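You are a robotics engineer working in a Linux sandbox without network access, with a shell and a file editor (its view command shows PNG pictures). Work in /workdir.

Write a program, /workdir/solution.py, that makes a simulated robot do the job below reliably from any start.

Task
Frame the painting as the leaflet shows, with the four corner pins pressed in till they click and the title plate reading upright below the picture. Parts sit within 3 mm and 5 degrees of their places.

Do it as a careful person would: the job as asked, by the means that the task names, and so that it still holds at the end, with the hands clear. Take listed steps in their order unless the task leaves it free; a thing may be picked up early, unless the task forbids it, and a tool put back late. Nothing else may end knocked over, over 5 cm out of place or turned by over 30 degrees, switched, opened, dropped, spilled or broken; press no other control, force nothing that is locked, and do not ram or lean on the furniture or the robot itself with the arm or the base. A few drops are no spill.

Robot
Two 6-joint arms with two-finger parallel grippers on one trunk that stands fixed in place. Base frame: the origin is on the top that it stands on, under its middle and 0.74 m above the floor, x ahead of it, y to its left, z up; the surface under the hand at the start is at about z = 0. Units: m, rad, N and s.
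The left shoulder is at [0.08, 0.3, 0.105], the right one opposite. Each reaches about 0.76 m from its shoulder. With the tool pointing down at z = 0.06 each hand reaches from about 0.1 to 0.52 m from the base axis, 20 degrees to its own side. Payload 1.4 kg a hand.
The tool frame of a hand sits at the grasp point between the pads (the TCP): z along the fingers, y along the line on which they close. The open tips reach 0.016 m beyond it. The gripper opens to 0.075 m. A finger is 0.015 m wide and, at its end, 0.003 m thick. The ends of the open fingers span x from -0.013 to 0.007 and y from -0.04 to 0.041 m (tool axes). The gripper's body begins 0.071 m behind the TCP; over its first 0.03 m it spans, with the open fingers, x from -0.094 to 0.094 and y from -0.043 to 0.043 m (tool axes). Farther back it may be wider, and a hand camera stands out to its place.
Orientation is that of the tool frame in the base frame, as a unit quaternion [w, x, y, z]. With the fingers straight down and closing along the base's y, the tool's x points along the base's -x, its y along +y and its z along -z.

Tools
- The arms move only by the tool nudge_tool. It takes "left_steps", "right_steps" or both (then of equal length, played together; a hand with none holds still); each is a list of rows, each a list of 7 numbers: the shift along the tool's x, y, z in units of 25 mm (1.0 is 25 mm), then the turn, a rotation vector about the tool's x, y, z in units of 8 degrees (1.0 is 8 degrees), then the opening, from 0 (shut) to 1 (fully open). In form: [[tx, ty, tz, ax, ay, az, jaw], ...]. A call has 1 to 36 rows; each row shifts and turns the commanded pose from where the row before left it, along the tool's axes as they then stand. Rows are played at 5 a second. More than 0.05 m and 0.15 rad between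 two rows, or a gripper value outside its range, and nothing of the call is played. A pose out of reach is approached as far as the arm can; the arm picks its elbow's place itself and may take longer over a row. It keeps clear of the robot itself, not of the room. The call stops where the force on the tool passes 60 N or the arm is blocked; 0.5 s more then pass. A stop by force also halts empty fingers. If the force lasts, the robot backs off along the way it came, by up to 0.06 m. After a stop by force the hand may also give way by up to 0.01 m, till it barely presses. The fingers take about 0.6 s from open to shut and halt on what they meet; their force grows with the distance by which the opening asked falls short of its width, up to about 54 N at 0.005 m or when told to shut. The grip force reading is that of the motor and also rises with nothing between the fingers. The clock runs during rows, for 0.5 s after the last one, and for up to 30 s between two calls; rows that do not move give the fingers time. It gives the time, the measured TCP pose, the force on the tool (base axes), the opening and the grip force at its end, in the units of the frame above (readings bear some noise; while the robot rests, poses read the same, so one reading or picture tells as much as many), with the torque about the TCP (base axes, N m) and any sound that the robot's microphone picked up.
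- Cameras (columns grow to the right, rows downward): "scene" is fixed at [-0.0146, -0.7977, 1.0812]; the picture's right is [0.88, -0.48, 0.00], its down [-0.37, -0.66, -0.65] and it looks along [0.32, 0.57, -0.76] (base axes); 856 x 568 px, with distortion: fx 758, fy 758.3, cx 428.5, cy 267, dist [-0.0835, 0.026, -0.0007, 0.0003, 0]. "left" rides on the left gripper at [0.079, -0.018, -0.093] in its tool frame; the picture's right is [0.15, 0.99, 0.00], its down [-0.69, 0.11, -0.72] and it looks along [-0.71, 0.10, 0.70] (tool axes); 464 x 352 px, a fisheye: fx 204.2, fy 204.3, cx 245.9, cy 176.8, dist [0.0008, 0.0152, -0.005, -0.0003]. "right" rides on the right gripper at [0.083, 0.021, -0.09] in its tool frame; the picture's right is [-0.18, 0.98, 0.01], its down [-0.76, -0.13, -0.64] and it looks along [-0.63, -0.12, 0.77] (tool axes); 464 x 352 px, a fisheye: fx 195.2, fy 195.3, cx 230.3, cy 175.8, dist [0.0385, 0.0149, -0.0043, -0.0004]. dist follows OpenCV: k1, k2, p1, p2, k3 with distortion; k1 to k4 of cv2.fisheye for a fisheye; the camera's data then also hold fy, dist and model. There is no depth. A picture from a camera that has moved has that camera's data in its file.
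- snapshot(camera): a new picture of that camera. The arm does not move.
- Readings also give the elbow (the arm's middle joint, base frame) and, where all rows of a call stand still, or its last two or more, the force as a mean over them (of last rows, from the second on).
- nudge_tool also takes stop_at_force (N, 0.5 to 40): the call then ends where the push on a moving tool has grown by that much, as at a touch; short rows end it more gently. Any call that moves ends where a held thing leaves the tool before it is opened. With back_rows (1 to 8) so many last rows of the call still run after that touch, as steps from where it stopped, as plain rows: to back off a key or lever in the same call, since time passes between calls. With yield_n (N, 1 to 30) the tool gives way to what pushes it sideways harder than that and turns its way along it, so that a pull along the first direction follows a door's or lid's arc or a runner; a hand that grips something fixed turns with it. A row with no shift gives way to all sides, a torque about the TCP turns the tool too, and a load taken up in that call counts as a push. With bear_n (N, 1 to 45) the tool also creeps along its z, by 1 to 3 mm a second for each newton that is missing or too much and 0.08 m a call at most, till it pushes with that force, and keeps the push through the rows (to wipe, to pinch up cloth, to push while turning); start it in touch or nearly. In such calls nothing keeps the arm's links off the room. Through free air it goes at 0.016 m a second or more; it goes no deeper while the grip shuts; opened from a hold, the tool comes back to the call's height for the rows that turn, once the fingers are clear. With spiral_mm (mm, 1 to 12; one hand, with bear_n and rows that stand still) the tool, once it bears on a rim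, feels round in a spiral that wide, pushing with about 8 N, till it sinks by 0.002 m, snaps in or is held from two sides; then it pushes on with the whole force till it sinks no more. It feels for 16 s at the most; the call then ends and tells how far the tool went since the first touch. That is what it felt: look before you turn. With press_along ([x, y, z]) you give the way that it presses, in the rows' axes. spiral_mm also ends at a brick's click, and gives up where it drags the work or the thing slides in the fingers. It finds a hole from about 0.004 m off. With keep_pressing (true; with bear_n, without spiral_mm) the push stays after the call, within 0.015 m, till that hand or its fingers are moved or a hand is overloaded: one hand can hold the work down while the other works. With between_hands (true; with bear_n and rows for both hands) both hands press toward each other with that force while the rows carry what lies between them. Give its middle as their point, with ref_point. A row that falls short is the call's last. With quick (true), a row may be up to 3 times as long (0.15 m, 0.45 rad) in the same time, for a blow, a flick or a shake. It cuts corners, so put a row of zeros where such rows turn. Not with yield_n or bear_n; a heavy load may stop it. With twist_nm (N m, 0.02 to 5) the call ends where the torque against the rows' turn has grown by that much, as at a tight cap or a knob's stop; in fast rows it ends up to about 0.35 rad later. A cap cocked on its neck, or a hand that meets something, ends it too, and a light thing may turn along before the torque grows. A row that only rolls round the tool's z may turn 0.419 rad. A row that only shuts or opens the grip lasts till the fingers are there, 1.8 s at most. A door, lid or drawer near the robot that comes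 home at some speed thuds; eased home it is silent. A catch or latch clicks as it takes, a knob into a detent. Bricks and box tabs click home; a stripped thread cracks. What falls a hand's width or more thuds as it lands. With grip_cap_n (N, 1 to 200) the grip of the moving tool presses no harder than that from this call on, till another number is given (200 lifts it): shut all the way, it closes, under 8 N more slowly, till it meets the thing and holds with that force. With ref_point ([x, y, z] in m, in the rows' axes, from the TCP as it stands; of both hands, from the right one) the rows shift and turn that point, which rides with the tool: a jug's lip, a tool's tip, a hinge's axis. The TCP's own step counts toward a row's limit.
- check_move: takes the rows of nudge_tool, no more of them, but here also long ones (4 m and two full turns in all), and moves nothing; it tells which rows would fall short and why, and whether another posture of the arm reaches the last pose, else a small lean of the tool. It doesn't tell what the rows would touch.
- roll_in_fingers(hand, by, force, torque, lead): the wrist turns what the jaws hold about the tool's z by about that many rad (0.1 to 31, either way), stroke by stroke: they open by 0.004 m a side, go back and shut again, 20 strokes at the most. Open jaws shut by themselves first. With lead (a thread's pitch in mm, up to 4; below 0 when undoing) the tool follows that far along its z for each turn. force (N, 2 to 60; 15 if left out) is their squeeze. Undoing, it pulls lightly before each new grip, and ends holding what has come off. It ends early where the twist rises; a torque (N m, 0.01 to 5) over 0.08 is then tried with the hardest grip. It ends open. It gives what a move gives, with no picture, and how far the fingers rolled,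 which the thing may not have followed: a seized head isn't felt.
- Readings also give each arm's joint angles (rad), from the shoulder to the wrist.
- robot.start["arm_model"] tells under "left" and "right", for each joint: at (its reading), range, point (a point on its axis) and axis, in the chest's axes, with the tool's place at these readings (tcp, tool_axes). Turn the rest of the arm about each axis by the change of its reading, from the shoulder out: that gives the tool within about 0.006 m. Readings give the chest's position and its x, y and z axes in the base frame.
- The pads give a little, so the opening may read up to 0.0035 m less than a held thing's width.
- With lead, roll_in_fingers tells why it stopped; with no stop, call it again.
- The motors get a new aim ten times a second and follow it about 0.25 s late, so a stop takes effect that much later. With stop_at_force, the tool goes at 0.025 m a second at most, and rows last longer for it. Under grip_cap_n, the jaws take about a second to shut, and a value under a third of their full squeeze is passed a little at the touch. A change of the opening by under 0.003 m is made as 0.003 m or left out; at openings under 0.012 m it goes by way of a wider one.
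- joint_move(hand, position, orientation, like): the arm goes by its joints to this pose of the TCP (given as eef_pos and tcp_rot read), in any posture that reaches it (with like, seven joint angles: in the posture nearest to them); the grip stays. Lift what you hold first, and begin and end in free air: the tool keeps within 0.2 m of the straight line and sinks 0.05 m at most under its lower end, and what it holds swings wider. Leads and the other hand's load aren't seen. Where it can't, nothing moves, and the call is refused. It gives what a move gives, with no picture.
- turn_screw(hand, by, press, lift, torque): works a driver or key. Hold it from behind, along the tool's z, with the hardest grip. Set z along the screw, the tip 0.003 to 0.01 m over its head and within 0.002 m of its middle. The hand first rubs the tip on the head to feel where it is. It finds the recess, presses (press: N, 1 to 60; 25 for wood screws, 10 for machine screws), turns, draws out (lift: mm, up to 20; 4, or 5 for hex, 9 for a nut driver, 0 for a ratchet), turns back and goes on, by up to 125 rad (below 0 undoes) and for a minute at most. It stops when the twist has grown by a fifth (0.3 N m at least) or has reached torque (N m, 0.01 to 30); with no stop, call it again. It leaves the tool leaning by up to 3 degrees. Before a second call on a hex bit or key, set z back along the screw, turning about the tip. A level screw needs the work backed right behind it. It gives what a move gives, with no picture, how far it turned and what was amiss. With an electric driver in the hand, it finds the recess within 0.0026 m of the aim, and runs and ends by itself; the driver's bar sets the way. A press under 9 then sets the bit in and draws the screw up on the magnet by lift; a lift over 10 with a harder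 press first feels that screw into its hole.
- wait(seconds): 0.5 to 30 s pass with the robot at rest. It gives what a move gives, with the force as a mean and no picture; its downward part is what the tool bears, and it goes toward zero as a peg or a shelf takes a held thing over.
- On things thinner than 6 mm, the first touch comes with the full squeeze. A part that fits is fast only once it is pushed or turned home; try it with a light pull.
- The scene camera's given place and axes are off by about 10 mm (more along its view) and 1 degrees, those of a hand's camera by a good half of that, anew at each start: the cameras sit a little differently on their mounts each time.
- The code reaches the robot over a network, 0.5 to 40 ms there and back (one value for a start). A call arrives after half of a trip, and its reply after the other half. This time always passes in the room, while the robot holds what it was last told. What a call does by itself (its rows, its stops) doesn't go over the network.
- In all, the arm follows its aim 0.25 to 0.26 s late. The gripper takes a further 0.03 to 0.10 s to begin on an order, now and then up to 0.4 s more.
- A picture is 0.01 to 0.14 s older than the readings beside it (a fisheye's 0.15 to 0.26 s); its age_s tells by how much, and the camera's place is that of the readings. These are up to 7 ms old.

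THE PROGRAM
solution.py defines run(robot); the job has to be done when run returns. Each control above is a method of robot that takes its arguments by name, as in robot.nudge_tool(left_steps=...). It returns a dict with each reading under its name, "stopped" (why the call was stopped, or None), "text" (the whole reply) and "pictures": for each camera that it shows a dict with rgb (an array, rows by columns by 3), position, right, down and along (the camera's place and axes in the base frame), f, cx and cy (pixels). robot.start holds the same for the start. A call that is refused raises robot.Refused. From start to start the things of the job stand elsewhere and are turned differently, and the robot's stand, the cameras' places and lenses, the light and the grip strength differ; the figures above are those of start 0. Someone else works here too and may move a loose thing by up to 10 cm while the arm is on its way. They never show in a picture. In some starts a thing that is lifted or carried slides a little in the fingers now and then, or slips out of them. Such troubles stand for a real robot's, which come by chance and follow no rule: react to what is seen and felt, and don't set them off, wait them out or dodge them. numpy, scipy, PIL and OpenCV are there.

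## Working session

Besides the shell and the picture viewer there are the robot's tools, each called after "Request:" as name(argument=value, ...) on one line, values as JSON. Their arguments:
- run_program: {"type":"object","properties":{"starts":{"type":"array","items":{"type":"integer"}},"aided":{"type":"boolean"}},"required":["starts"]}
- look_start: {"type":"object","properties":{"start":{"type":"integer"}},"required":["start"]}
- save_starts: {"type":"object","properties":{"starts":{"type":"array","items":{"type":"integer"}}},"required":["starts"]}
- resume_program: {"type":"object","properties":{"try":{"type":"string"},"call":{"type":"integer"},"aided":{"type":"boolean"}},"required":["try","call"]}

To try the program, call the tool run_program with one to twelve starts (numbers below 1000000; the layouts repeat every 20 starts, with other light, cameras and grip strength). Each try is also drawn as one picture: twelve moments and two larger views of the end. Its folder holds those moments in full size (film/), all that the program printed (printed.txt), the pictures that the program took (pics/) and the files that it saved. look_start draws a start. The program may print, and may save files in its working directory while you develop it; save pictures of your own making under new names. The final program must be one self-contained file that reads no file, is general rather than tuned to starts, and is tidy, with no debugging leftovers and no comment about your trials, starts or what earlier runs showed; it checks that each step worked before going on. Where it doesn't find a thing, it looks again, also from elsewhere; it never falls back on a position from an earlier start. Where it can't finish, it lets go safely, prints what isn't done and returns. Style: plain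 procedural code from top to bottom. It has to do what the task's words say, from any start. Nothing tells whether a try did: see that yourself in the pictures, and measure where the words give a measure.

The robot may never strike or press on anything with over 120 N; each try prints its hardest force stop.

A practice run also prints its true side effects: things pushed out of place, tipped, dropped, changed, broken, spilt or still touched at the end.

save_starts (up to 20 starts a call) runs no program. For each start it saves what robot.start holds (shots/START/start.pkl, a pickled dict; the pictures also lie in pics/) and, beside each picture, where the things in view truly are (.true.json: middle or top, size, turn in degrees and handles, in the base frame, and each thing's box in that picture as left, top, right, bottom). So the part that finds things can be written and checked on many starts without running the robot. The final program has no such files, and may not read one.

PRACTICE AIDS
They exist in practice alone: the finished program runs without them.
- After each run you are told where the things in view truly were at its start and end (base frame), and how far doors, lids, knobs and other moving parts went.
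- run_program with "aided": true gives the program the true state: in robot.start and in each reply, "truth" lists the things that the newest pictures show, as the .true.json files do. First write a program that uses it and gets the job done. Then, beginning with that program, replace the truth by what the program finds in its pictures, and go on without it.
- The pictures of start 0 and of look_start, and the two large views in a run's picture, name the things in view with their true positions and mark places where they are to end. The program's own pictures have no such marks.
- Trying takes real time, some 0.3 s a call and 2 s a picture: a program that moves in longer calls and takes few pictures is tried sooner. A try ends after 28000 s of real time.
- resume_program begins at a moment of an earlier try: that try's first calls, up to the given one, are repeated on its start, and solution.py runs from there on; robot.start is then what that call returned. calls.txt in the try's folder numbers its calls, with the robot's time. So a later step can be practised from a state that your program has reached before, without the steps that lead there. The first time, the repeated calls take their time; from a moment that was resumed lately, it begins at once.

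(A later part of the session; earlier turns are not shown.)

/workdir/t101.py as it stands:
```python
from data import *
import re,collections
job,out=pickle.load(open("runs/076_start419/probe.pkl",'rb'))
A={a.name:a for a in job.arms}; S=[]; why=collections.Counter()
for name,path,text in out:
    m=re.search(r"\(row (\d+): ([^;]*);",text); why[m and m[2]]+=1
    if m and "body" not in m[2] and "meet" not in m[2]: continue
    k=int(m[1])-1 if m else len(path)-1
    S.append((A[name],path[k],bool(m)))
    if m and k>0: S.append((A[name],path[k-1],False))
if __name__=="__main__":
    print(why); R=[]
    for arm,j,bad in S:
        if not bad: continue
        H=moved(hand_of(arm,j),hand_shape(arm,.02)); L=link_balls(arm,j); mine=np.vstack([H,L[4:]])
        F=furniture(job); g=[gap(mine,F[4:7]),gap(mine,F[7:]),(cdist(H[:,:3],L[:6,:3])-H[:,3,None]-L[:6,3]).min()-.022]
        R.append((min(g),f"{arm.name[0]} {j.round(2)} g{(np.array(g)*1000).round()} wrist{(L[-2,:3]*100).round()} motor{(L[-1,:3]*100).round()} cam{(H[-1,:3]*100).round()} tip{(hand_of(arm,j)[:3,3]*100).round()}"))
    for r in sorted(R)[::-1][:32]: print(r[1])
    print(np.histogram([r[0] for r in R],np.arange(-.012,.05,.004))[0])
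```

```bash
cd /workdir && cat src/84_pins.py src/90_run.py src/60_survey.py
```

```text
# ---------------------------------------------------------------- pins and plate

def sockets(job, part, pose):
    """The holes that take the part's shaft or pegs when it sits at a pose, their radius, and how far those stand out."""
    places, radius, length = ([0], HOLE_RADIUS, -SHAFT[-1][1]) if part.kind == "pin" else ([-PEG_PLACE, PEG_PLACE], PEG_HOLE, -PEG[-1][1])
    return put(pose, np.outer(places, (job.scale, 0, 0))), radius * job.scale, length * job.scale


def crosswise(eye, target, views):
    """How nearly an eye looks at a target from the side, for the view to which it stands most across."""
    ways = unit((np.array([eye] + [view.pose[:3, 3] for view in views]) - target) * [1, 1, 0.3])
    return np.abs(np.cross(ways[0], ways)[:, 2]).max()


def watch(job, arm, seat, views):
    """Place the other hand's camera to see the held part over its seat from a new side. Returns its view or None."""
    holes, _, length = sockets(job, arm.held, job.painting @ seat)
    points = [hole + UP * np.linspace(0, length * 0.6 + 0.008, 8)[:, None] for hole in holes]
    points = np.vstack([holes.mean(0)] + points + [put(job.painting, job.spots[:2 * len(holes)] * job.scale)])

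    def liking(eye, target):
        return crosswise(eye, target, views) - 1.5 * abs(from_above(eye, target) - 0.5)

    return go_and_look(job, other(job, arm), points, 0.13, liking, 0.035, 2.2)


def tie_to_holes(job, arm, seat, view):
    """Correct a view's pose by the holes under the held part. Tells whether it shows any."""
    holes, radius, _ = sockets(job, arm.held, job.painting @ seat)
    anchor(job, view)
    local = inv(hand_now(arm) @ arm.held.grip)
    eye, body = put(local, view.pose[:3, 3]), arm.held.boxes[:1] * job.scale
    holes = [hole for hole in holes if not hidden(eye, put(local, rim(hole, radius)[:, :3]), body).any()]
    found = [find_hole([view], frame(hole), radius, (0.004, 0.004, 0.002)) + (hole,) for hole in holes]
    errors = [hole - place for place, seen, hole in found if seen]
    say("    view", view.arm.name, (np.array(errors) * 1000).round(1).tolist(), (put(inv(job.painting @ frame(seat[:3, 3])), view.pose[:3, 3]) * 100).round(), end="")  #DEBUG
    if errors:
        view.pose = frame(np.mean(errors, axis=0)) @ view.pose
    return bool(errors)


def sight(job, arm, seat):
    """Measure from two sides how the held part stands over its seat, and note that in its grip. Tells whether it was seen."""
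    part, views, own = arm.held, [], look(job, arm.name)
    for attempt in range(4):
        view = watch(job, arm, seat, views) if attempt else own
        if view is not None and tie_to_holes(job, arm, seat, view):
            views.append(view)
            if crosswise(view.pose[:3, 3], hand_now(arm)[:3, 3], views) > 0.6:
                break
    else:
        views += [own] * all(view is not own for view in views)
    guess = hand_now(arm) @ part.grip
    pivot = frame(guess[:3, 3], hand_now(arm)[:3, :3])
    pose, score = locate(job, part, views, guess, pivot, (2.5, 2, 2.5, 1, 5, 1.5), 10)
    say("  sight", round(score, 2), mm(inv(job.painting @ seat) @ pose), "change", mm(inv(pivot) @ pose @ inv(guess) @ pivot))  #DEBUG
    if score > 0.4:
        part.grip = inv(hand_now(arm)) @ pose
    keep("sight", job, part, views)  #DEBUG
    return score > 0.4


def askew(job, arm, seat):
    """How far the held part is turned from its seat, in units of what its holes put up with."""
    leeway = (3, 3, 360) if arm.held.kind == "pin" else (3, 1.5, 0.7)
    return norm(rotvec(inv(job.painting @ seat) @ hand_now(arm) @ arm.held.grip) / DEG / leeway)


def sink(job, arm, point, target, step, depth, force):
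    """Lower a point of the hand onto a target, till a pin clicks or up to a depth below it or a force. Returns the depth reached.

    What holds the hand up would bend the soft wrist and drag the work aside, so each joint is braced against it.
    While the push is light, the hand also circles a little to slip off edges.
    """
    start, lag, clicks = hand_now(arm), aimed(arm) - arm.joints, job.clicks
    lifts = np.array([put(hand_of(arm, arm.joints + turned) - start, point)[2] for turned in 1e-4 * np.eye(6)]) / 1e-4
    brace = lifts / STIFFNESS / (lifts @ (lifts / STIFFNESS))
    first = miss = target - put(start, point)
    way, held_up, growth, reached = first * [1, 1, 0], 0.0, 0.0, first[2]
    for _ in range(20):
        clicked = job.clicks > clicks
        way[2] -= step + min(0.15 * max(held_up, 0), 0.002)
        circle = [0.002 * rot(UP * angle * DEG)[:, 0] for angle in range(0, 361, 45) if growth > 0.6 * step and arm.force[2] < 12]
        braced = max(0.0, held_up + 0.5 * growth - 0.001)
        path = [joints_for(arm, frame(way + aside + braced * UP) @ start) + lag - braced * brace for aside in circle + [0]]
        cut = play(job, arm, [(aimed(arm) + path[0]) / 2] + path)["cut"]
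        miss = target - put(hand_now(arm), point)
        growth = first[2] - miss[2] - way[2] - held_up
        held_up, reached = held_up + growth, max(reached, miss[2])
        way[:2] += 0.5 * miss[:2] * (arm.force[2] < 12)
        say("o" * bool(circle), (miss @ job.painting[:3, :3] * -1000).round(1), round(arm.force[2]), end="", sep="")  #DEBUG
        if cut or clicked or reached > depth or arm.force[2] > force or norm(miss[:2]) > 0.004 + 0.0002 * arm.force[2]:
            break
    for again in range(3):
        if not again or arm.force[2] > 7:
            play(job, arm, np.linspace(aimed(arm), arm.joints + lag, 5)[1:])
    return reached


def dip(job, arm, seat):
    """Ease the held part's shaft or pegs down into their holes till they meet something. Returns how deep they got."""
    _, _, length = sockets(job, arm.held, seat)
    tip, hole = put(arm.held.grip, -UP * length), put(job.painting, seat[:3, 3])
    for step in range(14):
        miss = hole - put(hand_now(arm), tip)
        if miss[2] > -0.003 and norm(miss[:2]) < 0.0004 + 0.00004 * step:
            break
        shift(job, arm, np.r_[0.7 * miss[:2], np.clip(0.6 * (miss[2] + 0.002), -0.002, 0.002)], 0.003)
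    say("  dip", step, (miss @ job.painting[:3, :3] * -1000).round(1), round(askew(job, arm, seat), 1), round(arm.force[2]), end=" ->")  #DEBUG
    depth = sink(job, arm, tip, hole, 0.002, min(length + 0.002, 0.012), arm.force[2] + (13 if arm.held.kind == "pin" else 7))
    truth(job, "", (arm.held.kind,))  #DEBUG
    return depth


def insert(job, arm, seat):
    """Bring the held part's shaft or pegs into their holes with no force, and let go. seat is in the painting's frame."""
    part = arm.held
    _, _, length = sockets(job, part, seat)
    bring(job, arm, raised(seat, length - 0.012))
    poised = job.painting @ raised(seat, length + 0.009)
    lower(job, arm, poised @ inv(part.grip), 0.002)
    for attempt in range(10):
        still_held(arm)
        if not (sight(job, arm, seat) or sight(job, arm, seat)):
            raise Trouble(f"the {part.name} has shifted in the fingers")
        far_off = askew(job, arm, seat) > 2.5
        for _ in range(2):
            if askew(job, arm, seat) > 1:
                glide(job, arm, poised @ inv(part.grip), 0.004)
        if far_off and attempt % 2 == 0:
            continue
        depth = dip(job, arm, seat)
        if depth > 0.006:
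            part.seat, part.squared = seat, hand_now(arm)[:3, 1] @ job.painting[:3, :3]
            let_go(job, arm)
            rise(job, arm)
            truth(job, "", (part.kind,))  #DEBUG
            return
        shift(job, arm, UP * (0.01 + depth), 0.004)
        steer(job, arm, part.grip[:3, 3], poised[:3, 3], 0.003, 3)
    raise Trouble(f"the {part.name} does not go into its hole")


def press(job, part, width, force):
    """Press a part down in its seat till it clicks or up to a force.

    With a width it is gripped, across the way that it was last gripped, and set straight; else shut fingertips push on its top.
    """
    def spot():
        height = 0.0045 - 0.002 * (len(part.missed) % 3) if width else part.points[:, 2].max() + 0.003
        return frame(put(part.pose, UP * height), job.painting[:3, :3])

    hands = [turn(z=yaw * DEG) @ turn(y=lean * DEG) @ DOWN @ frame((width / 10 or 0.0035 * np.tanh(lean / 8), 0, 0))
             for yaw, lean in product(range(0, 360, 15), range(-35, 36, 5))]
    holds = [SimpleNamespace(arm=arm, hand=hand, width=width, cost=6 * norm(hand[:2, 2]) + 2 * abs(hand[:3, 1] @ part.squared))
             for arm, hand in product(job.arms, hands)]
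    options = easiest(job, holds, [spot()], things_near(job, part, part.pose))
    if not options:
        raise Trouble(f"no hand can press on the {part.name}")
    arm, hand = options[0][1].arm, options[0][1].hand
    view = hover(job, arm, spot() @ hand, 0.05)
    follow_painting(job, view)
    pose, score = locate(job, part, [view], part.pose, job.painting @ raised(part.seat, -0.004), (0.4, 0.4, 3, 8, 8, 0.5), 14)
    keep("press", job, part, view)  #DEBUG
    part.pose, part.squared = pose if score > 0.45 else part.pose, hand[:3, 1]
    hand = spot() @ hand
    set_jaw(job, arm, 2.2 * width)
    lower(job, arm, hand)
    set_jaw(job, arm, 0.0)
    say("  press", arm.name, round(score, 2), mm(inv(job.painting @ frame(part.seat[:3, 3])) @ pose), hand[:3, 2].round(2), arm.opening, end="")  #DEBUG
    if abs(arm.opening - width) < 0.004:
        aside = (job.painting @ part.seat - spot())[:3, 3] * [1, 1, 0]
        if width and norm(aside) > 0.002:
            shift(job, arm, aside, 0.0015)
        sink(job, arm, np.zeros(3), hand_now(arm)[:3, 3], 0.0035, 0.04, force)
    else:
        part.missed.append(hand)
    set_jaw(job, arm, 1.8 * width)
    rise(job, arm)
    truth(job, "", (part.kind,))  #DEBUG


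def see_pin(job, part):
    """Look from two sides how a pin sits in its hole. Returns its pose in its seat's frame, or None where it is not there."""
    views = views_of_painting(job, sockets(job, part, raised(job.painting @ part.seat, 0.008))[0], 0.15)
    seat = job.painting @ part.seat
    part.pose, score = best_fit(locate(job, part, views, raised(seat, height), raised(seat, -0.004), (1.2, 1.2, 3, 5, 5, 1), 12)
                                for height in (0, 0.006, 0.012, 0.018))
    say("  seat", part.name, round(score, 2), mm(inv(seat) @ part.pose)); keep("seat", job, part, views)  #DEBUG
    return inv(seat) @ part.pose if score > 0.45 else None


def set_pin(job, sign):
    """Put a pin into a corner's hole and press it in till it clicks."""
    seat = frame(np.r_[sign * CORNER, RAIL_HEIGHT] * job.scale)
    pins = [part for part in job.parts if part.kind == "pin" and not part.done]
    if all(part.seat is None for part in pins):
        if len(pins) > 1:
            tidy_up(job)
        arm, goal = fetch(job, pins, lambda part: alike(part, raised(seat, 0.009)))
        job.clicks = 0
        insert(job, arm, raised(goal, -0.009))
    part = next(part for part in pins if part.seat is not None)
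    part.pose, straight = job.painting @ raised(seat, 0.011), False
    for force in (35, 40, 47, 47, 47):
        if not job.clicks:
            press(job, part, 0.0 if straight else 2 * HEAD[0][0] * job.scale, force)
        off = frame() if job.clicks else see_pin(job, part)
        if off is None:
            lose(part)
            raise Trouble(f"a {part.name} is not in its hole")
        if job.clicks or straight and force > 40 and off[2, 3] < 0.0012:
            part.pose, part.done = job.painting @ seat, True
            return
        straight = off[2, 3] < (0.002 if straight else 0.011) and norm(off[:2, 3]) < 0.0025
    raise Trouble(f"a {part.name} does not click in")


def set_plate(job):
    """Put the title plate upright into the bottom rail's holes and see that it sits flat."""
    seat = flat(0, -CORNER[1] * job.scale, RAIL_HEIGHT * job.scale, 0)
    part = next(part for part in job.parts if part.kind == "plate")
    if part.seat is None:
        arm, _ = fetch(job, [part], lambda part: [raised(seat, 0.001)])
        insert(job, arm, seat)
    for force in (12, 20, 35, 0):
        views = views_of_painting(job, sockets(job, part, raised(job.painting @ seat, 0.008))[0], 0.15)
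        off = title_shift(job, job.painting @ seat, views)
        say("  plate", off); keep("seat", job, part, views)  #DEBUG
        if off is not None and norm(off[:2]) < 0.003:
            part.pose, part.done = job.painting @ seat @ frame(off), off[2] < 0.002
            if part.done:
                return
            if force:
                press(job, part, 0.0, force)
    part.seat = None
    raise Trouble(f"the {part.name} does not sit upright in its holes")


# ---------------------------------------------------------------- the job

def persist(job, step, *arguments):
    """Do a step, and where it goes wrong lay down what is held and begin it again."""
    for tries_left in range(14, -1, -1):
        try:
            empty_hands(job)
            return step(job, *arguments)
        except Exception:
            say("TROUBLE", sys.exception() if isinstance(sys.exception(), Trouble) else traceback.format_exc())  #DEBUG
            if not tries_left:
                raise
        finally:  #DEBUG
            mark(job, step.__name__)  #DEBUG


def withdraw(job):
    """Take both hands, open, clear of the work."""
    for arm in job.arms:
        park(job, arm)
        set_jaw(job, arm, FULL_OPENING)


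def frame_painting(job):
    """The leaflet's steps: long rails, short rails, pins and plate."""
    find_painting(job)
    persist(job, calibrate)
    persist(job, survey)
    covered = any(within(put(inv(job.painting) @ part.pose, part.points), MOUNT).any() for part in job.parts if part.pose is not None)
    persist(job, tidy_up)
    if covered:
        persist(job, calibrate)
    top, bottom = persist(job, sort_long_rails)
    persist(job, build_frame, top, bottom)
    for sign in sorted(SIGNS):
        persist(job, set_pin, sign)
    persist(job, set_plate)


def run(robot):
    job = make_job(robot)
    try:
        frame_painting(job)
    except Exception as trouble:
        print(f"Stopped: {trouble}. Not in place: {', '.join(part.name for part in job.parts if not part.done)}.")
    try:
        persist(job, withdraw)
    except Exception as trouble:
        print(f"The hands are not clear: {trouble}.")


# ---------------------------------------------------------------- finding the parts

MAP_CELL = 0.003
NEAR = [(0.17, -0.14), (0.2, 0.08), (0.38, 0.1), (0.38, -0.12), (0.28, 0.0)]
FAR = [(0.1, 0.12), (0.3, 0.24), (0.52, 0.18), (0.62, -0.05), (0.6, -0.3), (0.45, -0.42), (0.15, -0.3)]
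ENOUGH = dict(long=0.52, short=0.52, plate=0.55, pin=0.66)


def look_round(job, arms, patches):
    """Views from above of patches of ground, each on the arm's own side of the board."""
    views = []
    for arm in arms:
        park(job, other(job, arm))
        for x, y in patches:
            patch = put(job.board, grid((0.14, 0.14), 0.028).reshape(-1, 3) + (-arm.side * x, y, 0.0))
            covered = sum((view_quality(view, patch) for view in views), job.dice.uniform(size=len(patch)))
            view = go_and_look(job, arm, np.vstack([patch.mean(0), patch[np.argsort(covered)[:50]]]), 0.25, height=0.09)
            views += [view] if view else []
    return views


def view_quality(view, points):
    """How closely and how squarely a view shows the ground at these points."""
    clear = sample(blur(cv2.erode(view.clear, np.ones((9, 9)), borderValue=0), 2), pixels(view, points))
    return clear * (view.pose[2, 3] - points[..., 2]) / norm(points - view.pose[:3, 3]) ** 2


def behind(view, obstacle, points):
    return hidden_by([obstacle], view.pose[:3, 3], points.reshape(-1, 3)).reshape(points.shape[:-1])


def colour_map(job, views, places):
    """The colours that the views show at places given in the painting's frame."""
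    points = put(job.board, places)
    total, weights = 0.0, 0.01
    for view in views:
        weight = (view_quality(view, points) * ~behind(view, leaflet(job), points))[..., None] ** 3
        total, weights = total + weight * sample(blur(view.log, 0.7), pixels(view, points)), weights + weight
    return np.float32(total / weights)


def rail_likeness(job, colours, places):
    """Rails are warmer in colour than the table and the canvas, and darker than the board and the mount."""
    on_board, local = within(places, BOARD * job.scale + 0.002), put(inv(job.painting) @ job.board, places)
    on_painting, on_canvas = within(local, MOUNT * job.scale + 0.003), within(local, CANVAS * job.scale - 0.003)
    warm, light = warmth(colours), colours[..., 1]
    dark = (cv2.morphologyEx(light, cv2.MORPH_CLOSE, np.ones((31, 31))) - light) / 0.6 + warm / 0.3
    dark[on_painting] -= np.percentile(dark[on_painting & ~on_canvas], 40)
    return np.where(on_board & ~on_canvas, dark, (warm - np.median(warm[~on_board & (light > 2)])) / 0.2) * (light > 2)


def sightings(job, colours, places, part, count):
    """The level frames at which a colour map most looks like the part."""
    likeness = np.tanh(np.maximum(rail_likeness(job, colours, places) if part.is_rail else brass(colours) / 0.3, 0))
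    half = part.points.max(0)[:2] * job.scale
    angles = np.arange(0, 180, dict(pin=180, plate=10).get(part.kind, 3)) * DEG
    responses = []
    for angle in angles:
        over = np.abs(put(turn(z=-angle), grid([half[0] + 0.02] * 2, MAP_CELL))[..., :2]) - half
        inner, ring, ends = over.max(-1) < 0, (over.max(-1) > 0.003) & (over.max(-1) < 0.013), 1 + 3 * (over[..., 0] > -0.015)
        responses.append(cv2.filter2D(likeness, -1, inner * ends / (inner * ends).sum() - ring * ends / (ring * ends).sum()))
    best, angle = np.max(responses, axis=0), angles[np.argmax(responses, axis=0)]
    found = []
    while len(found) < count and best.max() > 0.1:
        peak = np.unravel_index(best.argmax(), best.shape)
        level = flat(*places[peak], angle[peak])
        best[within(put(inv(level), places), half * 1.2 + 0.004)] = 0
        if not is_taken(job, part, job.board @ level) and (job.board @ level)[0, 3] > REAR:
            found.append(job.board @ level)
    return found


def grounded(job, part, pose):
    """The pose moved up or down till the part touches the table, the board, the painting or the frame. A pin rests on its head."""
    rails = [block(rail.pose, *box * job.scale) for rail in job.parts if rail.is_rail and rail.done for box in rail.boxes]
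    inside = [(put(into @ pose, part.points * job.scale), half) for into, half in floors(job) + fixtures(job)[:2] + rails
              if part.kind != "pin" or within(put(into @ pose, part.middle), half[:2])]
    return raised(pose, max((half[2] - points[within(points, half[:2] - 0.002), 2]).max(initial=-1) for points, half in inside))


def lying(job, part, level, roll):
    """The part's pose when it lies along a level frame, rolled by an angle; a pin is tipped toward its head by it."""
    tipped = (turn(y=np.pi / 2 + roll) if part.kind == "pin" else turn(x=roll)) @ frame(-part.middle * job.scale)
    pitches = np.array(dict(pin=[], plate=[5, 15, 25]).get(part.kind, [0.5, 1, 1.5, 2.5, 3.5, 5]))
    poses = [grounded(job, part, level @ turn(y=pitch * DEG) @ tipped) for pitch in np.r_[0, pitches, -pitches]]
    return min(poses, key=lambda pose: put(pose, part.middle * job.scale)[2])


def on_the_frame(job, part, pose):
    """Whether a rail at this pose would lie on the long rails, where it can come to rest at any slant."""
    return (part.kind == "short" and any(rail.done for rail in job.parts)
            and within(put(inv(job.painting), pose[:3, 3]), CORNER + OVERHANG))


def best_views(job, views, part, pose):
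    """The two views that show a part best."""
    points = put(pose, part.points * job.scale)
    worth = [(view_quality(view, points) * ~behind(view, fixtures(job)[-1], points)).mean() * in_sight(view, points).mean()
             for view in views]
    return [views[i] for i in np.argsort(worth)[:-3:-1] if worth[i] > 0.5 * max(worth)]


def doubt_of_pin(job, pose, view):
    """What speaks against a pin at this pose: its head is not brass, or is another brass part seen at a slant."""
    eye, centre = view.pose[:3, 3], put(pose, UP * 0.006)
    head = centre + 0.0035 * np.array(list(product((-1, 0, 1), repeat=3)))
    head = head[in_sight(view, head) & ~behind(view, fixtures(job)[-1], head)]
    expected = min(0.33, 0.01 / norm(eye - centre) ** 2)
    pallor = max(0.0, expected - np.median(brass(sample(view.log, pixels(view, head))))) if len(head) else 0.0
    others = [moved(known.pose, part_balls(job, known)) for known in job.parts if known.done and not known.is_rail]
    return 2 * pallor + sum(not unblocked(eye, centre[None], balls)[0] for balls in others)


def recognise(job, part, view, guess, leeway, rounds):
    """Find a lying part near a guess, by its outline and by what else tells it from other things. Returns its pose and score."""
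    pose, score = locate(job, part, [view], guess, level_frame(part, guess), leeway, rounds)
    if part.kind == "plate":
        return with_title(job, pose, score, view)
    return pose, score if part.is_rail else score - doubt_of_pin(job, pose, view)


def identify(job, views, part, level):
    """Try the ways in which the part could lie at a level frame. Returns the best pose and its score."""
    if part.kind == "pin":
        ways, leeway = [(yaw, 0, 1.0) for yaw in range(0, 360, 45)] + [(0, 90, 0.85)], (4, 4, 1, 0.1, 1.5, 20)
    elif part.kind == "plate":
        ways, leeway = [(0, roll, 1.0 - 0.1 * (roll % 90 > 0)) for roll in (0, 54, -54, 90, -90, 180)], (4, 4, 1, 2, 3, 6)
    elif on_the_frame(job, part, level):
        ways, leeway = [(0, roll, 1.0 - abs(roll) / 900) for roll in (0, 30, -30, 90, -90, 180)], (6, 4, 4, 10, 2, 2)
    else:
        ways, leeway = [(0, roll, 1.0 if roll == 0 else 0.8) for roll in (0, 90, -90, 180)], (6, 4, 2, 1, 1, 2)
    best = None, 0.0
    for yaw, roll, trust in ways:
        guess = lying(job, part, level @ turn(z=yaw * DEG), roll * DEG)
        fits = [recognise(job, part, view, guess, leeway, 6) for view in best_views(job, views, part, guess)]
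        score = trust * np.mean([score for _, score in fits] or [0])
        if score > best[1]:
            best = fits[0][0], score
    return best


def same_place(job, part, pose, known):
    """Whether a part at this pose would mostly be where a known part is."""
    if known.done and part.kind == known.kind == "pin":
        return norm((put(pose, part.middle) - known.pose[:3, 3])[:2]) < 0.022
    mine, theirs = moved(pose, part_balls(job, part)), moved(known.pose, part_balls(job, known))
    shared = (cdist(mine[:, :2], theirs[:, :2]) < theirs[:, 3] + 0.004 * (part.is_rail or not known.is_rail)).any(1)
    return shared @ mine[:, 3] > 0.4 * mine[:, 3].sum()


def is_taken(job, part, pose):
    """Whether another part is known to be at this place; small parts can lie on the frame."""
    others = [known for known in job.parts if known is not part and known.pose is not None]
    return any(same_place(job, part, pose, known) for known in others if part.is_rail or not (known.is_rail and known.done))


def find_parts(job, views, parts, make_sure=False):
    """Give those of the parts whose place is not known the best fitting places in the views, and make sure of each if asked to."""
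    places = grid((0.64, 0.49), MAP_CELL) + (0.16, -0.07, 0)
    colours = colour_map(job, views, places) if views else None
    for kinds, count in ((("long", "short"), 6), (("plate",), 3), (("pin",), 10)):
        options = []
        for kind in kinds:
            for part in [part for part in parts if part.kind == kind and part.pose is None and views][:1]:
                options += [identify(job, views, part, level) + (kind,) for level in sightings(job, colours, places, part, count)]
        for pose, score, kind in sorted(options, key=lambda option: -option[1]):
            for part in [part for part in parts if part.kind == kind and part.pose is None][:1]:
                if score > ENOUGH[kind] and not is_taken(job, part, pose):
                    part.pose = pose
                    part.score = score  #DEBUG
                    if make_sure:
                        inspect(job, part)
```

```bash
cd /workdir && cat src/62_looks.py ex/common.py ex/full.py; cat ex/p7.py; cat ed.py
```

```text
def survey(job):
    find_parts(job, look_round(job, job.arms[::-1], NEAR), job.parts)


def track_down(job, part):
    """Look for a lost part round its last place, and for a pin also farther on, where its head pointed."""
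    level = level_frame(part, part.last)
    level[2, 3] = job.board[2, 3]
    for ahead in (0.04, 0.18) if part.kind == "pin" else (0.0,):
        if part.pose is None:
            patch = put(level, grid((0.13, 0.13), 0.043).reshape(-1, 3) + (ahead, 0, 0))
            view = close_look(job, np.vstack([patch.mean(0), patch]), 0.22, height=0.08)
            find_parts(job, [view] if view else [], [part], True)
    part.last = None


def find_all(job, parts, rounds=4):
    """Look round, ever more widely, till all the parts are found. In the end, one of them will do."""
    for part in parts:
        if part.pose is None and part.last is not None:
            track_down(job, part)
    sides = job.arms[1:] if parts[0].kind == "pin" else job.arms[::-1]
    searches = [(sides, NEAR), (sides, FAR), (job.arms, NEAR), (job.arms, FAR)]
    for arms, patches in searches[:rounds]:
        if any(part.pose is None for part in parts):
            find_parts(job, look_round(job, arms, patches), parts, True)
    if rounds == len(searches) and all(part.pose is None for part in parts):
        raise Trouble(f"the {parts[0].name} was not found")


def refind(job, part, view, any_way_up):
    """Refine a part's pose in a fresh view, or search the view for it where it has moved. Tells whether it was found."""
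    slanting, grazing = on_the_frame(job, part, part.pose), 1 - from_above(view.pose[:3, 3], part.pose[:3, 3])
    if part.is_rail:
        leeway = (5, 5, 4, 10, 2, 2) if slanting else (5, 5, 1.5, 0.5, 1.5, 4)
    else:
        leeway = (2, 5, 0.8 + 2 * grazing, 0.1, 1, 5) if part.kind == "pin" else (2.5, 2.5, 0.8 + 2 * grazing, 1.5, 2, 3)
    pose, score = recognise(job, part, view, part.pose, leeway, 8)
    if part.kind == "pin" and score < 0.75:
        guesses = [frame(part.pose[:3, 2] * [along, along, 0]) @ part.pose for along in (-0.012, 0, 0.008, 0.016, 0.024, 0.032)]
        pose, score = best_fit(recognise(job, part, view, guess, (4, *leeway[1:]), 8) for guess in guesses)
    if any_way_up and (slanting or not part.is_rail or pose[2, 2] < 0.9 or score < 0.6):
        pose, score = best_fit([(pose, 0.9 * score), identify(job, [view], part, level_frame(part, part.pose))])
    keep("again", job, part, view); part.score = score  #DEBUG
    allowance = max(0.12 * (part.seat is not None), 0.1 * (part.kind == "pin"), 0.3 * grazing * (not part.is_rail))
    if score < ENOUGH[part.kind] - allowance or is_taken(job, part, pose):
        say("  not at its place", part.name, round(score, 2))  #DEBUG
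        lose(part)
        find_parts(job, [view], [part])
        return part.pose is not None
    if part.is_rail and not slanting:
        resting = lying(job, part, level_frame(part, pose), round(math.atan2(pose[2, 1], pose[2, 2]) / (np.pi / 2)) * np.pi / 2)
        if norm(holes_of(job, part, resting) - holes_of(job, part, pose)).max() < 0.006:
            pose, _ = locate(job, part, [view], resting, level_frame(part, resting), (3, 2, 0.05, 0.05, 0.03, 1), 3)
    part.pose, part.last = pose, None
    return True


def advance(part, time):
    """Put a creeping part where it will be at a time."""
    part.pose, part.time = frame(part.creep * min(time - part.time, 60)) @ part.pose, time


def on_the_board(job, point):
    return within(put(inv(job.board), point), BOARD * job.scale)


def free_run(job, pose, things):
    """How far a lying pin can creep head first till one of the things, or from the table the board's edge, stops it; 1 m at most."""
    barriers = things if on_the_board(job, pose[:3, 3]) else things + floors(job)[:1]
    steps, runs = np.r_[np.arange(0, 0.25, 0.004), 1.0], []
    for angle in (-10, 10):
        track = pose[:3, 3] + np.outer(steps + HEAD[-1][1], rot(UP * angle * DEG) @ unit(pose[:3, 2] * [1, 1, 0] + 1e-9))
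        runs.append(steps[np.any([within(put(into, track), half[:2]) for into, half in barriers], axis=0) | (steps == 1)][0])
    return max(runs)


def may_stray(job, part):
    """Whether this is a pin that nothing would stop from creeping out of reach, and that has moved or is about to leave the board."""
    return (part.kind == "pin" and abs(part.pose[2, 2]) < 0.8 and free_run(job, part.pose, fixtures(job)) == 1
            and (part.restless or not on_the_board(job, put(part.pose, 0.06 * UP))))


def find_again(job, part, view, thoroughly=False):
    """Bring a part and what it lies next to up to date by the newest view. A pin that has moved is watched to see whether it creeps."""
    if distance_to(fixtures(job)[0], part.pose[:3, 3]) < 0.06 and in_sight(view, put(job.painting, job.spots * job.scale)).sum() > 100:
        follow_painting(job, view)
    if distance_to(fixtures(job)[-1], part.pose[:3, 3]) < 0.08:
        follow_board(job, view)
    advance(part, job.time)
    expected, unsure = part.pose, part.last is not None
    if not refind(job, part, view, thoroughly):
        return False
    change = norm((part.pose - expected)[:2, 3])
    if part.kind == "pin" and (part.creep.any() or change > 0.006 or unsure):
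        before, then = part.pose, job.time
        pause(job, view.arm, 4)
        view = look(job, view.arm.name)
        advance(part, job.time)
        if not refind(job, part, view, False):
            return False
        ahead = level_frame(part, part.pose)[:3, 0]
        way = (part.pose - before)[:3, 3] @ ahead
        part.creep = ahead * way / (job.time - then) * (way > 0.0013)
        part.restless |= part.creep.any() or change > 0.012
        say("  creep", ((part.pose - before)[:3, 3] * 1000).round(1), round(job.time - then, 1), round(change * 1000))  #DEBUG
    return True


def nearer_arm_first(job, point):
    return sorted(job.arms, key=lambda arm: norm(arm.base - point))


def close_look(job, points, distance, liking=from_above, height=0.05):
    """A view of the points by the nearer arm that is free and can take one, from farther off if need be, or None."""
    for farthest, arm in product((1.5, 2.5), nearer_arm_first(job, points[0])):
        if arm.held is None:
            if other(job, arm).held is None:
                park(job, other(job, arm))
            view = go_and_look(job, arm, points, distance, liking, height, farthest)
            if view is not None:
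                return view
    return None


def inspect(job, part):
    """Take a close look at a lying part, and at the plate's face. Returns the view if the part was found in it.

    A creeping pin is put where a hand can meet it, or looked at again if it is about to come to rest against something.
    """
    for tries_left in (2, 1, 0):
        advance(part, job.time)
        points = put(part.pose, np.vstack([part.middle, part.points[::5]]) * job.scale)
        facing = unit(1.2 * UP + part.pose[:3, 2] * (part.kind == "plate"))
        beside = [thing for thing in clutter(job, part) if distance_to(thing, points[0]) < 0.04 and not part.is_rail]
        view = close_look(job, points, 0.17 if part.is_rail else 0.15,
                          lambda eye, target: unit(eye - target) @ facing - hidden_by(beside, eye, points).mean())
        if view is None:
            lose(part)
        if view is None or not find_again(job, part, view, True):
            return None
        if part.creep.any():
            seconds = free_run(job, part.pose, clutter(job, part)) / norm(part.creep)
            if seconds > 50 or not tries_left:
                advance(part, job.time + min(seconds, 28))
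                break
            advance(part, job.time + seconds)
            pause(job, view.arm, seconds + 3)
            part.time = job.time + 5
        elif part.kind != "plate" or part.pose[2, 2] < -0.8 or ink_on(job, part.pose, view, PLATE[:2]) is not None:
            break
    return view


def views_of_painting(job, marks, distance):
    """Views tied to the canvas that show each of the marks on the frame from two well separated sides."""
    views, rings = [], np.vstack([rim(mark, 0.012, count=12)[:, :3] for mark in marks])
    points = np.vstack([marks.mean(0), rings, put(job.painting, grid(CANVAS * job.scale * 0.7, 0.07).reshape(-1, 3))])

    def liking(eye, target):
        apart = [norm(unit(eye - mark) - unit(view.pose[:3, 3] - mark)) for view in views for mark in marks]
        return 0.5 * min(apart + [0.8]) + min(unit(eye - marks)[:, 2].min(), 0.65)

    for _ in range(4):
        view = close_look(job, points, distance, liking)
        if view is not None and (anchor if views else follow_painting)(job, view):
            views.append(view)
        if np.min(sum(in_sight(view, rings).reshape(len(marks), -1).all(1) for view in views)) >= 2:
            break
    if not views:
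        raise Trouble("the painting is out of sight")
    return views


def sort_long_rails(job):
    """Returns the plain long rail and the one that is drilled for the plate."""
    rails = [part for part in job.parts if part.kind == "long"]
    for part in rails:
        find_all(job, [part])
        view = inspect(job, part)
        if view is None:
            raise Trouble(f"the {part.name} has gone from its place")
        places = grid((0.006, 0.003), 0.001).reshape(-1, 3) + UP * RAIL_HEIGHT * job.scale
        part.drilled = sum(darkness(view, part.pose, places + (x * job.scale, 0, 0), PEG_HOLE) for x in (-PEG_PLACE, PEG_PLACE)).max()
    say("drilled", [round(part.drilled, 2) for part in rails])  #DEBUG
    return sorted(rails, key=lambda part: part.drilled)


import pickle, sys, time, traceback
whole = run
np.set_printoptions(legacy="1.25", precision=4, suppress=True, linewidth=200)
OUT = open("out.txt", "w")
def say(*a, **k):
    print(*a, file=OUT, flush=True, **k)
def save(job, name, extra=None):
    r = job.robot; job.robot = None
    pickle.dump((job, extra), open(name, "wb"))
    job.robot = r
def load(robot, path):
    job, extra = pickle.load(open(path, "rb"))
    job.robot = robot
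    return job, extra
def slim(view):
    v = SimpleNamespace(**vars(view)); v.rgb = None; v.log = None
    return v
def run(robot):
    try:
        main(robot)
    except Exception:
        say(traceback.format_exc())
def eye_posture(job, arm, eye, target, floor=0.04, room=0.01, tries=600, spread=0.5):
    rng = np.random.default_rng(0); best = None
    for _ in range(tries):
        z = unit(np.array(target, float) - eye); x = unit(np.cross(z, rng.normal(size=3)))
        off = rng.uniform([-spread, -spread], [0.1, spread])
        cam = frame(eye, np.c_[x, np.cross(z, x), z]) @ turn(*off)
        h = cam @ inv(arm.mount); j = joints_for(arm, h)
        if slack(arm, j) < 0.06: continue
        if gap(moved(h, hand_shape(arm, arm.jaw)), floors(job)) < floor or elbow_room(job, arm, j, arm.jaw) < room: continue
        c = norm(off + [0.2, 0]) + 0.1 * np.abs(j - arm.joints).max()
        if best is None or c < best[0]: best = c, j
    return None if best is None else best[1]
def peek(job, arm, eye, target, **k):
    j = eye_posture(job, arm, np.array(eye, float), target, **k)
    if j is None: say("no posture", eye); return None
    try: travel(job, arm, j)
    except Trouble as t: say(t); return None
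    return look(job, arm.name)
def tell(job, name):
    for t in job.robot.snapshot(camera="scene")["truth"]:
        if name in t["name"]: say("   truth", t["name"], t["centre"], put(inv(job.painting), t["centre"]) * 1000, t["yaw"], t["tilt"])
def fat(v):
    v.rgb = np.float32(v.picture['rgb'] / getattr(v.arm, 'cast', 1)); v.log = np.log(v.rgb + 10); return v
def mm(off):
    return f"{np.round(off[:3, 3] * 1000, 2)} {np.round(rotvec(off) / DEG, 2)}"
def survey_old(job, arm, tag):
    s = job.scale
    pts = np.vstack([job.painting[:3, 3], put(job.painting, grid(MOUNT * s + 0.02, 0.04).reshape(-1, 3))])
    park(job, other(job, arm)); vs = []
    for k in (-1, 1):
        v = go_and_look(job, arm, pts, 0.21, liking=lambda eye, t: unit(eye - t) @ unit(job.painting[:3, :3] @ (0.4 * k, 0, 1)), height=0.06)
        (anchor if vs else follow_painting)(job, v); vs.append(v)
    for p in job.parts:
        if p.seat is None or not p.is_rail: continue
        g = job.painting @ p.seat
        R = [locate(job, p, vs, raised(g, h), g, (3, 3, 2, 1, 1.5, 1), 10) for h in ((0, .009, .018) if p.kind == "short" else (0,))]
        p.pose, sc = max(R, key=lambda r: r[1])
        say(tag, p.kind, round(sc, 2), [((put(inv(job.painting) @ p.pose, (k * p.span * s, 0, 0)) - put(p.seat, (k * p.span * s, 0, 0))) * 1000).round(1) for k in (-1, 1)])
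    return vs
def fixjob(job):
    for arm in job.arms:
        a = make_arm(pickle.load(open("/workdir/shots/2/start.pkl", "rb")), arm.name); arm.zero, arm.sense = a.zero, a.sense
def truth(job, tag, names=("rail",)):
    if "truth" not in job.robot.start: return say()
    T = job.robot.snapshot(camera="scene").get("truth")
    if T is None: return
    p = [t for t in T if "paint" in t["name"]]
    if not p: return
    P = flat(*p[0]["centre"][:2], p[0]["foot_top_z"][1] - .0036, heading(job.painting))
    out = []
    for t in T:
        c = put(inv(P), t["centre"]) * 1000
        if any(n in t["name"] for n in names) and abs(c[0]) < 160 and abs(c[1]) < 130:
            c[:2] -= np.where(abs(c[:2]) > 60, np.sign(c[:2]) * CORNER * job.scale * 1000, 0)
            out.append(f"{t['name'][:5]} {c.round(0)} y{wrapped(t['yaw'] - p[0]['yaw'], 90):.0f} t{t['tilt']}")
    say("   T", tag, "paint", ((P - job.painting)[:3, 3] * 1000).round(0), " | ".join(out))
KEPT = [0]
def keep(tag, job, part, views):
    views = views if isinstance(views, list) else [views]
    KEPT[0] += 1
    h = job.holds; job.holds = {}
    save(job, f"k{KEPT[0]:03d}_{tag}.pkl", (part, [slim(v) for v in views])); job.holds = h
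def mark(job, name):
    h = job.holds; job.holds = {}; save(job, f"m{job.robot.n}.pkl"); job.holds = h
    say("=== MARK", name, "call", job.robot.n, "t", job.robot.t, "real", round(time.time() - T0), "cpu", round(time.process_time()))
T0 = time.time()
class Counting:
    def __init__(self, robot, n): self.r, self.n, self.t, self.start, self.Refused = robot, n, 0, robot.start, robot.Refused
    def nudge_tool(self, **k):
        self.n += 1; r = self.r.nudge_tool(**k); self.t = r["time_s"]
        odd = {k: v for k, v in r.items() if "hear" in k or "reach" in k}
        if odd or r["stopped"]: say("   !", self.n, odd, r["stopped"])
        return r
    def snapshot(self, **k): self.n += 1; return self.r.snapshot(**k)
def run(robot):
    try:
        main(Counting(robot, globals().get("CALL", 0)))
    except Exception:
        say(traceback.format_exc())
def renew(job):
    """bring an old pickled job up to date"""
    job.holds = {}
    for a in job.arms: a.snags = getattr(a, "snags", [])
    for p in job.parts: p.tries = getattr(p, "tries", 0)
    for p in job.parts:
        q = make_part(p.name, p.kind)
        for k in ("solids", "boxes", "points", "middle"):
            if hasattr(q, k): setattr(p, k, getattr(q, k))
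    return job
_renew = renew
def renew(job):
    for a in job.arms: a.tips_seen = getattr(a, "tips_seen", None)
    return _renew(job)
_renew2 = renew
def renew(job):
    job.site = getattr(job, "site", job.board); job.time = getattr(job, "time", 0.0)
    for p in job.parts: p.missed, p.creep, p.time = getattr(p, "missed", []), getattr(p, "creep", np.zeros(3)), getattr(p, "time", 0.0)
    return _renew2(job)
_play = play
LOGF = open("log.pkl", "wb")
def play(job, arm, path, jaw=None):
    r = _play(job, arm, path, jaw)
    pickle.dump((job.robot.n, arm.name, aimed(arm), arm.joints.copy(), arm.force.copy(), np.array(r[arm.name + "_wrist_force"]), np.array(r[arm.name + "_moment"]), [f.name for f in traceback.extract_stack()[-5:-1]]), LOGF); LOGF.flush()
    return r
_renew3 = renew
def renew(job):
    for p in job.parts: p.restless = getattr(p, "restless", False)
    return _renew3(job)
_renew4 = renew
def renew(job):
    for p in job.parts: p.laps = getattr(p, "laps", 0); p.missed = [m for m in p.missed if np.ndim(m) == 2]
    return _renew4(job)
_renew5 = renew
def renew(job):
    for p in job.parts: p.last = getattr(p, "last", None)
    return _renew5(job)
_make_job = make_job
JOB = []
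def make_job(robot):
    JOB.append(_make_job(robot)); return JOB[0]
def main(robot):
    whole(robot)
    truth(JOB[0], "END", ("rail", "pin", "plate"))
CALL = 543
def main(robot):
    job, _ = load(robot, "/workdir/runs/054_start28/m543.pkl"); renew(job)
    job.parts = [p for p in job.parts if p.pose is None or p.pose[0, 3] > 0]
    persist(job, set_pin, sorted(SIGNS)[1])
    persist(job, set_pin, sorted(SIGNS)[3])
    persist(job, set_plate)
import re
def sub(f,a,b):
    f='src/'+f.replace('src/',''); s=open(f).read(); assert s.count(a)==1,(f,a,s.count(a)); open(f,'w').write(s.replace(a,b))
def fun(f,name,new):
    """replace top-level function `name` (with decorators) by text (may be empty)"""
    f='src/'+f.replace('src/',''); s=open(f).read()
    m=re.search(r'^(@\w+\n)?def '+name+r'\(.*?(?=^\S|\Z)',s,re.S|re.M); assert m,(f,name)
    end=m.end(); tail='\n\n' if end<len(s) else ''
    open(f,'w').write(s[:m.start()]+(new.strip('\n')+'\n'+tail if new else '')+s[end:])
```

```bash
cd /workdir && cat ex/p11.py; cat t102.py; head -c 2500 runs/076_start419/out.txt; cat final.py; cat st.sh
```

```text
import re
def rows_for(arm, path):
    rows, aim = [], arm.aim
    for j in path:
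        goal = tool_of(arm, j); way, spin = (goal - aim)[:3, 3], rotvec(inv(aim) @ goal)
        rows.append(np.r_[way @ aim[:3, :3] / 0.025, spin / (8 * DEG), 0.25].tolist()); aim = goal
    return rows
def probe(job, arm, path):
    r = job.robot.r.check_move(**{arm.name + "_steps": rows_for(arm, path)})
    return r["text"]
def main(robot):
    job = make_job(robot)
    find_painting(job); persist(job, calibrate)
    for arm in job.arms: park(job, arm)
    arm = job.arms[1]
    j = np.array([1.658, -0.164, 2.35, -1.835, -0.85, 1.133])
    for swing_to in (1.0, 1.5, 1.6, 1.7, 1.8):
        a = j.copy(); a[0] = 0; b = j.copy(); b[0] = swing_to
        say(swing_to, probe(job, arm, [*np.linspace(aimed(arm), a, 7)[1:], *np.linspace(a, b, 30)])[:400])
    out = []
    for k in range(100000):
        arm = job.arms[k % 2]
        mast = len(out) % 2
        x, y = job.dice.uniform([-0.05, -0.25], [0.3, 0.25]) + (0 if mast else (0, arm.base[1]))
        z = job.dice.uniform(0.0, 0.12); yaw, lean, roll = job.dice.uniform([-np.pi, 0, -np.pi], [np.pi, 1.05, np.pi])
        goal = joints_for(arm, flat(x, y, z, yaw) @ turn(y=lean) @ turn(z=roll) @ DOWN)
        if slack(arm, goal) < 0.05: continue
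        H = moved(hand_of(arm, goal), hand_shape(arm, 0.02)); mine = np.vstack([H, link_balls(arm, goal)[4:]])
        if (mine[:, 2] - mine[:, 3]).min() < 0: continue
        room = elbow_room(job, arm, goal, 0.02, alone=True)
        if not -0.012 < room < 0.012 or gap(mine, furniture(job)[:4]) < 0.012 or (gap(mine, furniture(job)[4:7]) < 0.012) != mast: continue
        via = aimed(arm) * 0.5 + goal * 0.5
        path = [*np.linspace(aimed(arm), via, 7)[1:], *np.linspace(via, goal, 31)[1:]]
        if min(elbow_room(job, arm, q, 0.02, alone=True) for q in path[::3]) < room - 0.001: continue
        try: out.append((arm.name, path, probe(job, arm, path)))
        except robot.Refused as e: say("refused", str(e)[:100])
        if len(out) >= 500: break
    save(job, "probe.pkl", out)
from t101 import *
from scipy.optimize import least_squares
r=A["right"]; j=np.array([1.658,-0.164,2.35,-1.835,-0.85,1.133])
for s,b in ((1.35,0),(1.4,1),(1.5,1),(1.6,1),(1.7,1),(1.8,1)): q=j.copy(); q[0]=s; S.append((r,q,b))
for q in ([1.665,-0.079,2.383,-1.955,-0.874,1.14],[1.689,-0.009,2.202,-1.843,-0.862,1.1],[1.658,-0.044,2.39,-1.971,-0.904,1.126],[-1.213,-0.435,2.369,-2.378,0.424,0.663]): S.append((r,np.array(q),0))
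T=np.array([tool_of(a,j)@frame((0,0,.0155)) for a,j,b in S]); L=np.array([links_of(a,j) for a,j,b in S]); y=np.array([b for a,j,b in S])
def seg(P,a,b):
    d=b-a; t=np.clip(((P-a)*d).sum(-1)/(d*d).sum(-1),0,1); return norm(P-a-t[...,None]*d)
p0=np.array([-.01,-.02,.02, -.03,-.06,.04, -.08,-.1,.04, 0,-.1,.04, -.044,-.16,.04, .08,-.11,.03,   .06,.02,.1,.05,  .05,.05,.1,.03, .045])
def model(p,full=False):
    H=p[:18].reshape(6,3); C=np.einsum('nij,kj->nki',T[:,:3,:3],np.c_[H[:,0],np.zeros(6),H[:,1]])+T[:,None,:3,3]
    C=np.concatenate([C,L[:,3:4],L[:,2:3]],1); R=np.r_[H[:,2],.04,.04]
    x,z,h,rp,rm,zm,zn,rn,ru=p[18:]
    Ca=C.copy(); Ca[...,1]=abs(Ca[...,1])
    D=[seg(Ca,np.array([x,.3-h,z]),np.array([x,.3+h,z]))-rp, seg(C,np.array([0,0,0.]),np.array([0,0,zm]))-rm, seg(C,np.array([0,0,zn]),np.array([-.1,0,.8]))-rn, seg(C,L[:,0:1],L[:,1:2])-ru]
    D=np.stack(D,1)-R
    return D if full else D.reshape(len(S),-1).min(1)
def res(p):
    d=model(p); return np.r_[np.where(y,np.maximum(d+.0005,0),np.maximum(-d+.0005,0))*1000,(p-p0)*20]
if __name__=="__main__":
    rng=np.random.default_rng(0); best=None
    for k in range(25):
        o=least_squares(res,(p0 if best is None or k%2 else best.x)+rng.normal(size=len(p0))*.012,loss="soft_l1",max_nfev=40)
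        if best is None or o.cost<best.cost: best=o
    p=best.x; print(best.cost); print(p[:18].reshape(6,3),p[18:]); d=model(p); print(np.sort(d[y==1])[-8:],np.sort(d[y==0])[:8],d[-10:])
    D=model(p,True)[y==1]; print(collections.Counter(tuple(map(int,np.unravel_index(e.argmin(),e.shape))) for e in D))
calibrated 20 1.0038 [0.5 0.7 0.6 0.5 0.7 0.5] [True, True]
=== MARK calibrate call 43 t 89.4 real 76 cpu 15
1.0 every row is in reach
1.5 right hand would fall short: row 34, 35, 36 (row 34: the arm would meet the robot's body; short by 0.007 m and 0.035 rad; no clear posture reaches the last pose from here; it does with the tool turned by [-0.087, -0.244, 0.0] rad about the base axes)
1.6 right hand would fall short: row 32, 33, 34, 35, 36 (row 32: the arm would meet the robot's body; short by 0.008 m and 0.035 rad; no clear posture reaches the last pose from here; it does with the tool turned by [-0.07, 0.209, -0.14] rad about the base axes)
1.7 right hand would fall short: row 31, 32, 33, 34, 35, 36 (row 31: the arm would meet the robot's body; short by 0.01 m and 0.052 rad; no clear posture reaches the last pose from here; it does with the tool turned by [-0.087, 0.192, -0.14] rad about the base axes)
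1.8 right hand would fall short: row 30, 31, 32, 33, 34, 35, 36 (row 30: the arm would meet the robot's body; short by 0.01 m and 0.052 rad; no clear posture reaches the last pose from here; it does with the tool turned by [-0.105, 0.192, -0.14] rad about the base axes)
import glob,re
s="".join(open(f).read() for f in sorted(glob.glob("/workdir/src/*.py")))
s="".join(l for l in s.splitlines(True) if not l.rstrip().endswith("#DEBUG"))
s=re.sub(r"\n+(# -----)",r"\n\n\n\1",s)
s=re.sub(r"\n{4,}","\n\n\n",s).rstrip("\n")+"\n"
open("/workdir/solution.py","w").write(s)
for d in runs/$1_start*; do echo "== ${d#runs/}"; grep -E "MARK|TROUBLE|! [0-9]+ .*(stopped|thud|reach)|Error" $d/out.txt | sed -E 's/^.*(! [0-9]+ )/\1/; s/=== MARK ([a-z_]{1,7})[a-z_]* call ([0-9]+) t ([0-9]+).*real ([0-9]+).*/\1@\2/; s/stopped in row [0-9]+ //; s/; the commanded.*//; s/TROUBLE (the|a) /T:/; s/\{\} //' | cut -c1-90 | uniq | tr '\n' ';'; echo; grep MARK $d/out.txt | tail -1 | sed 's/.* t /t /'; grep "T END" $d/out.txt | bash sq.sh 400 | sed 's/corne //g'; cat $d/printed.txt; done
```

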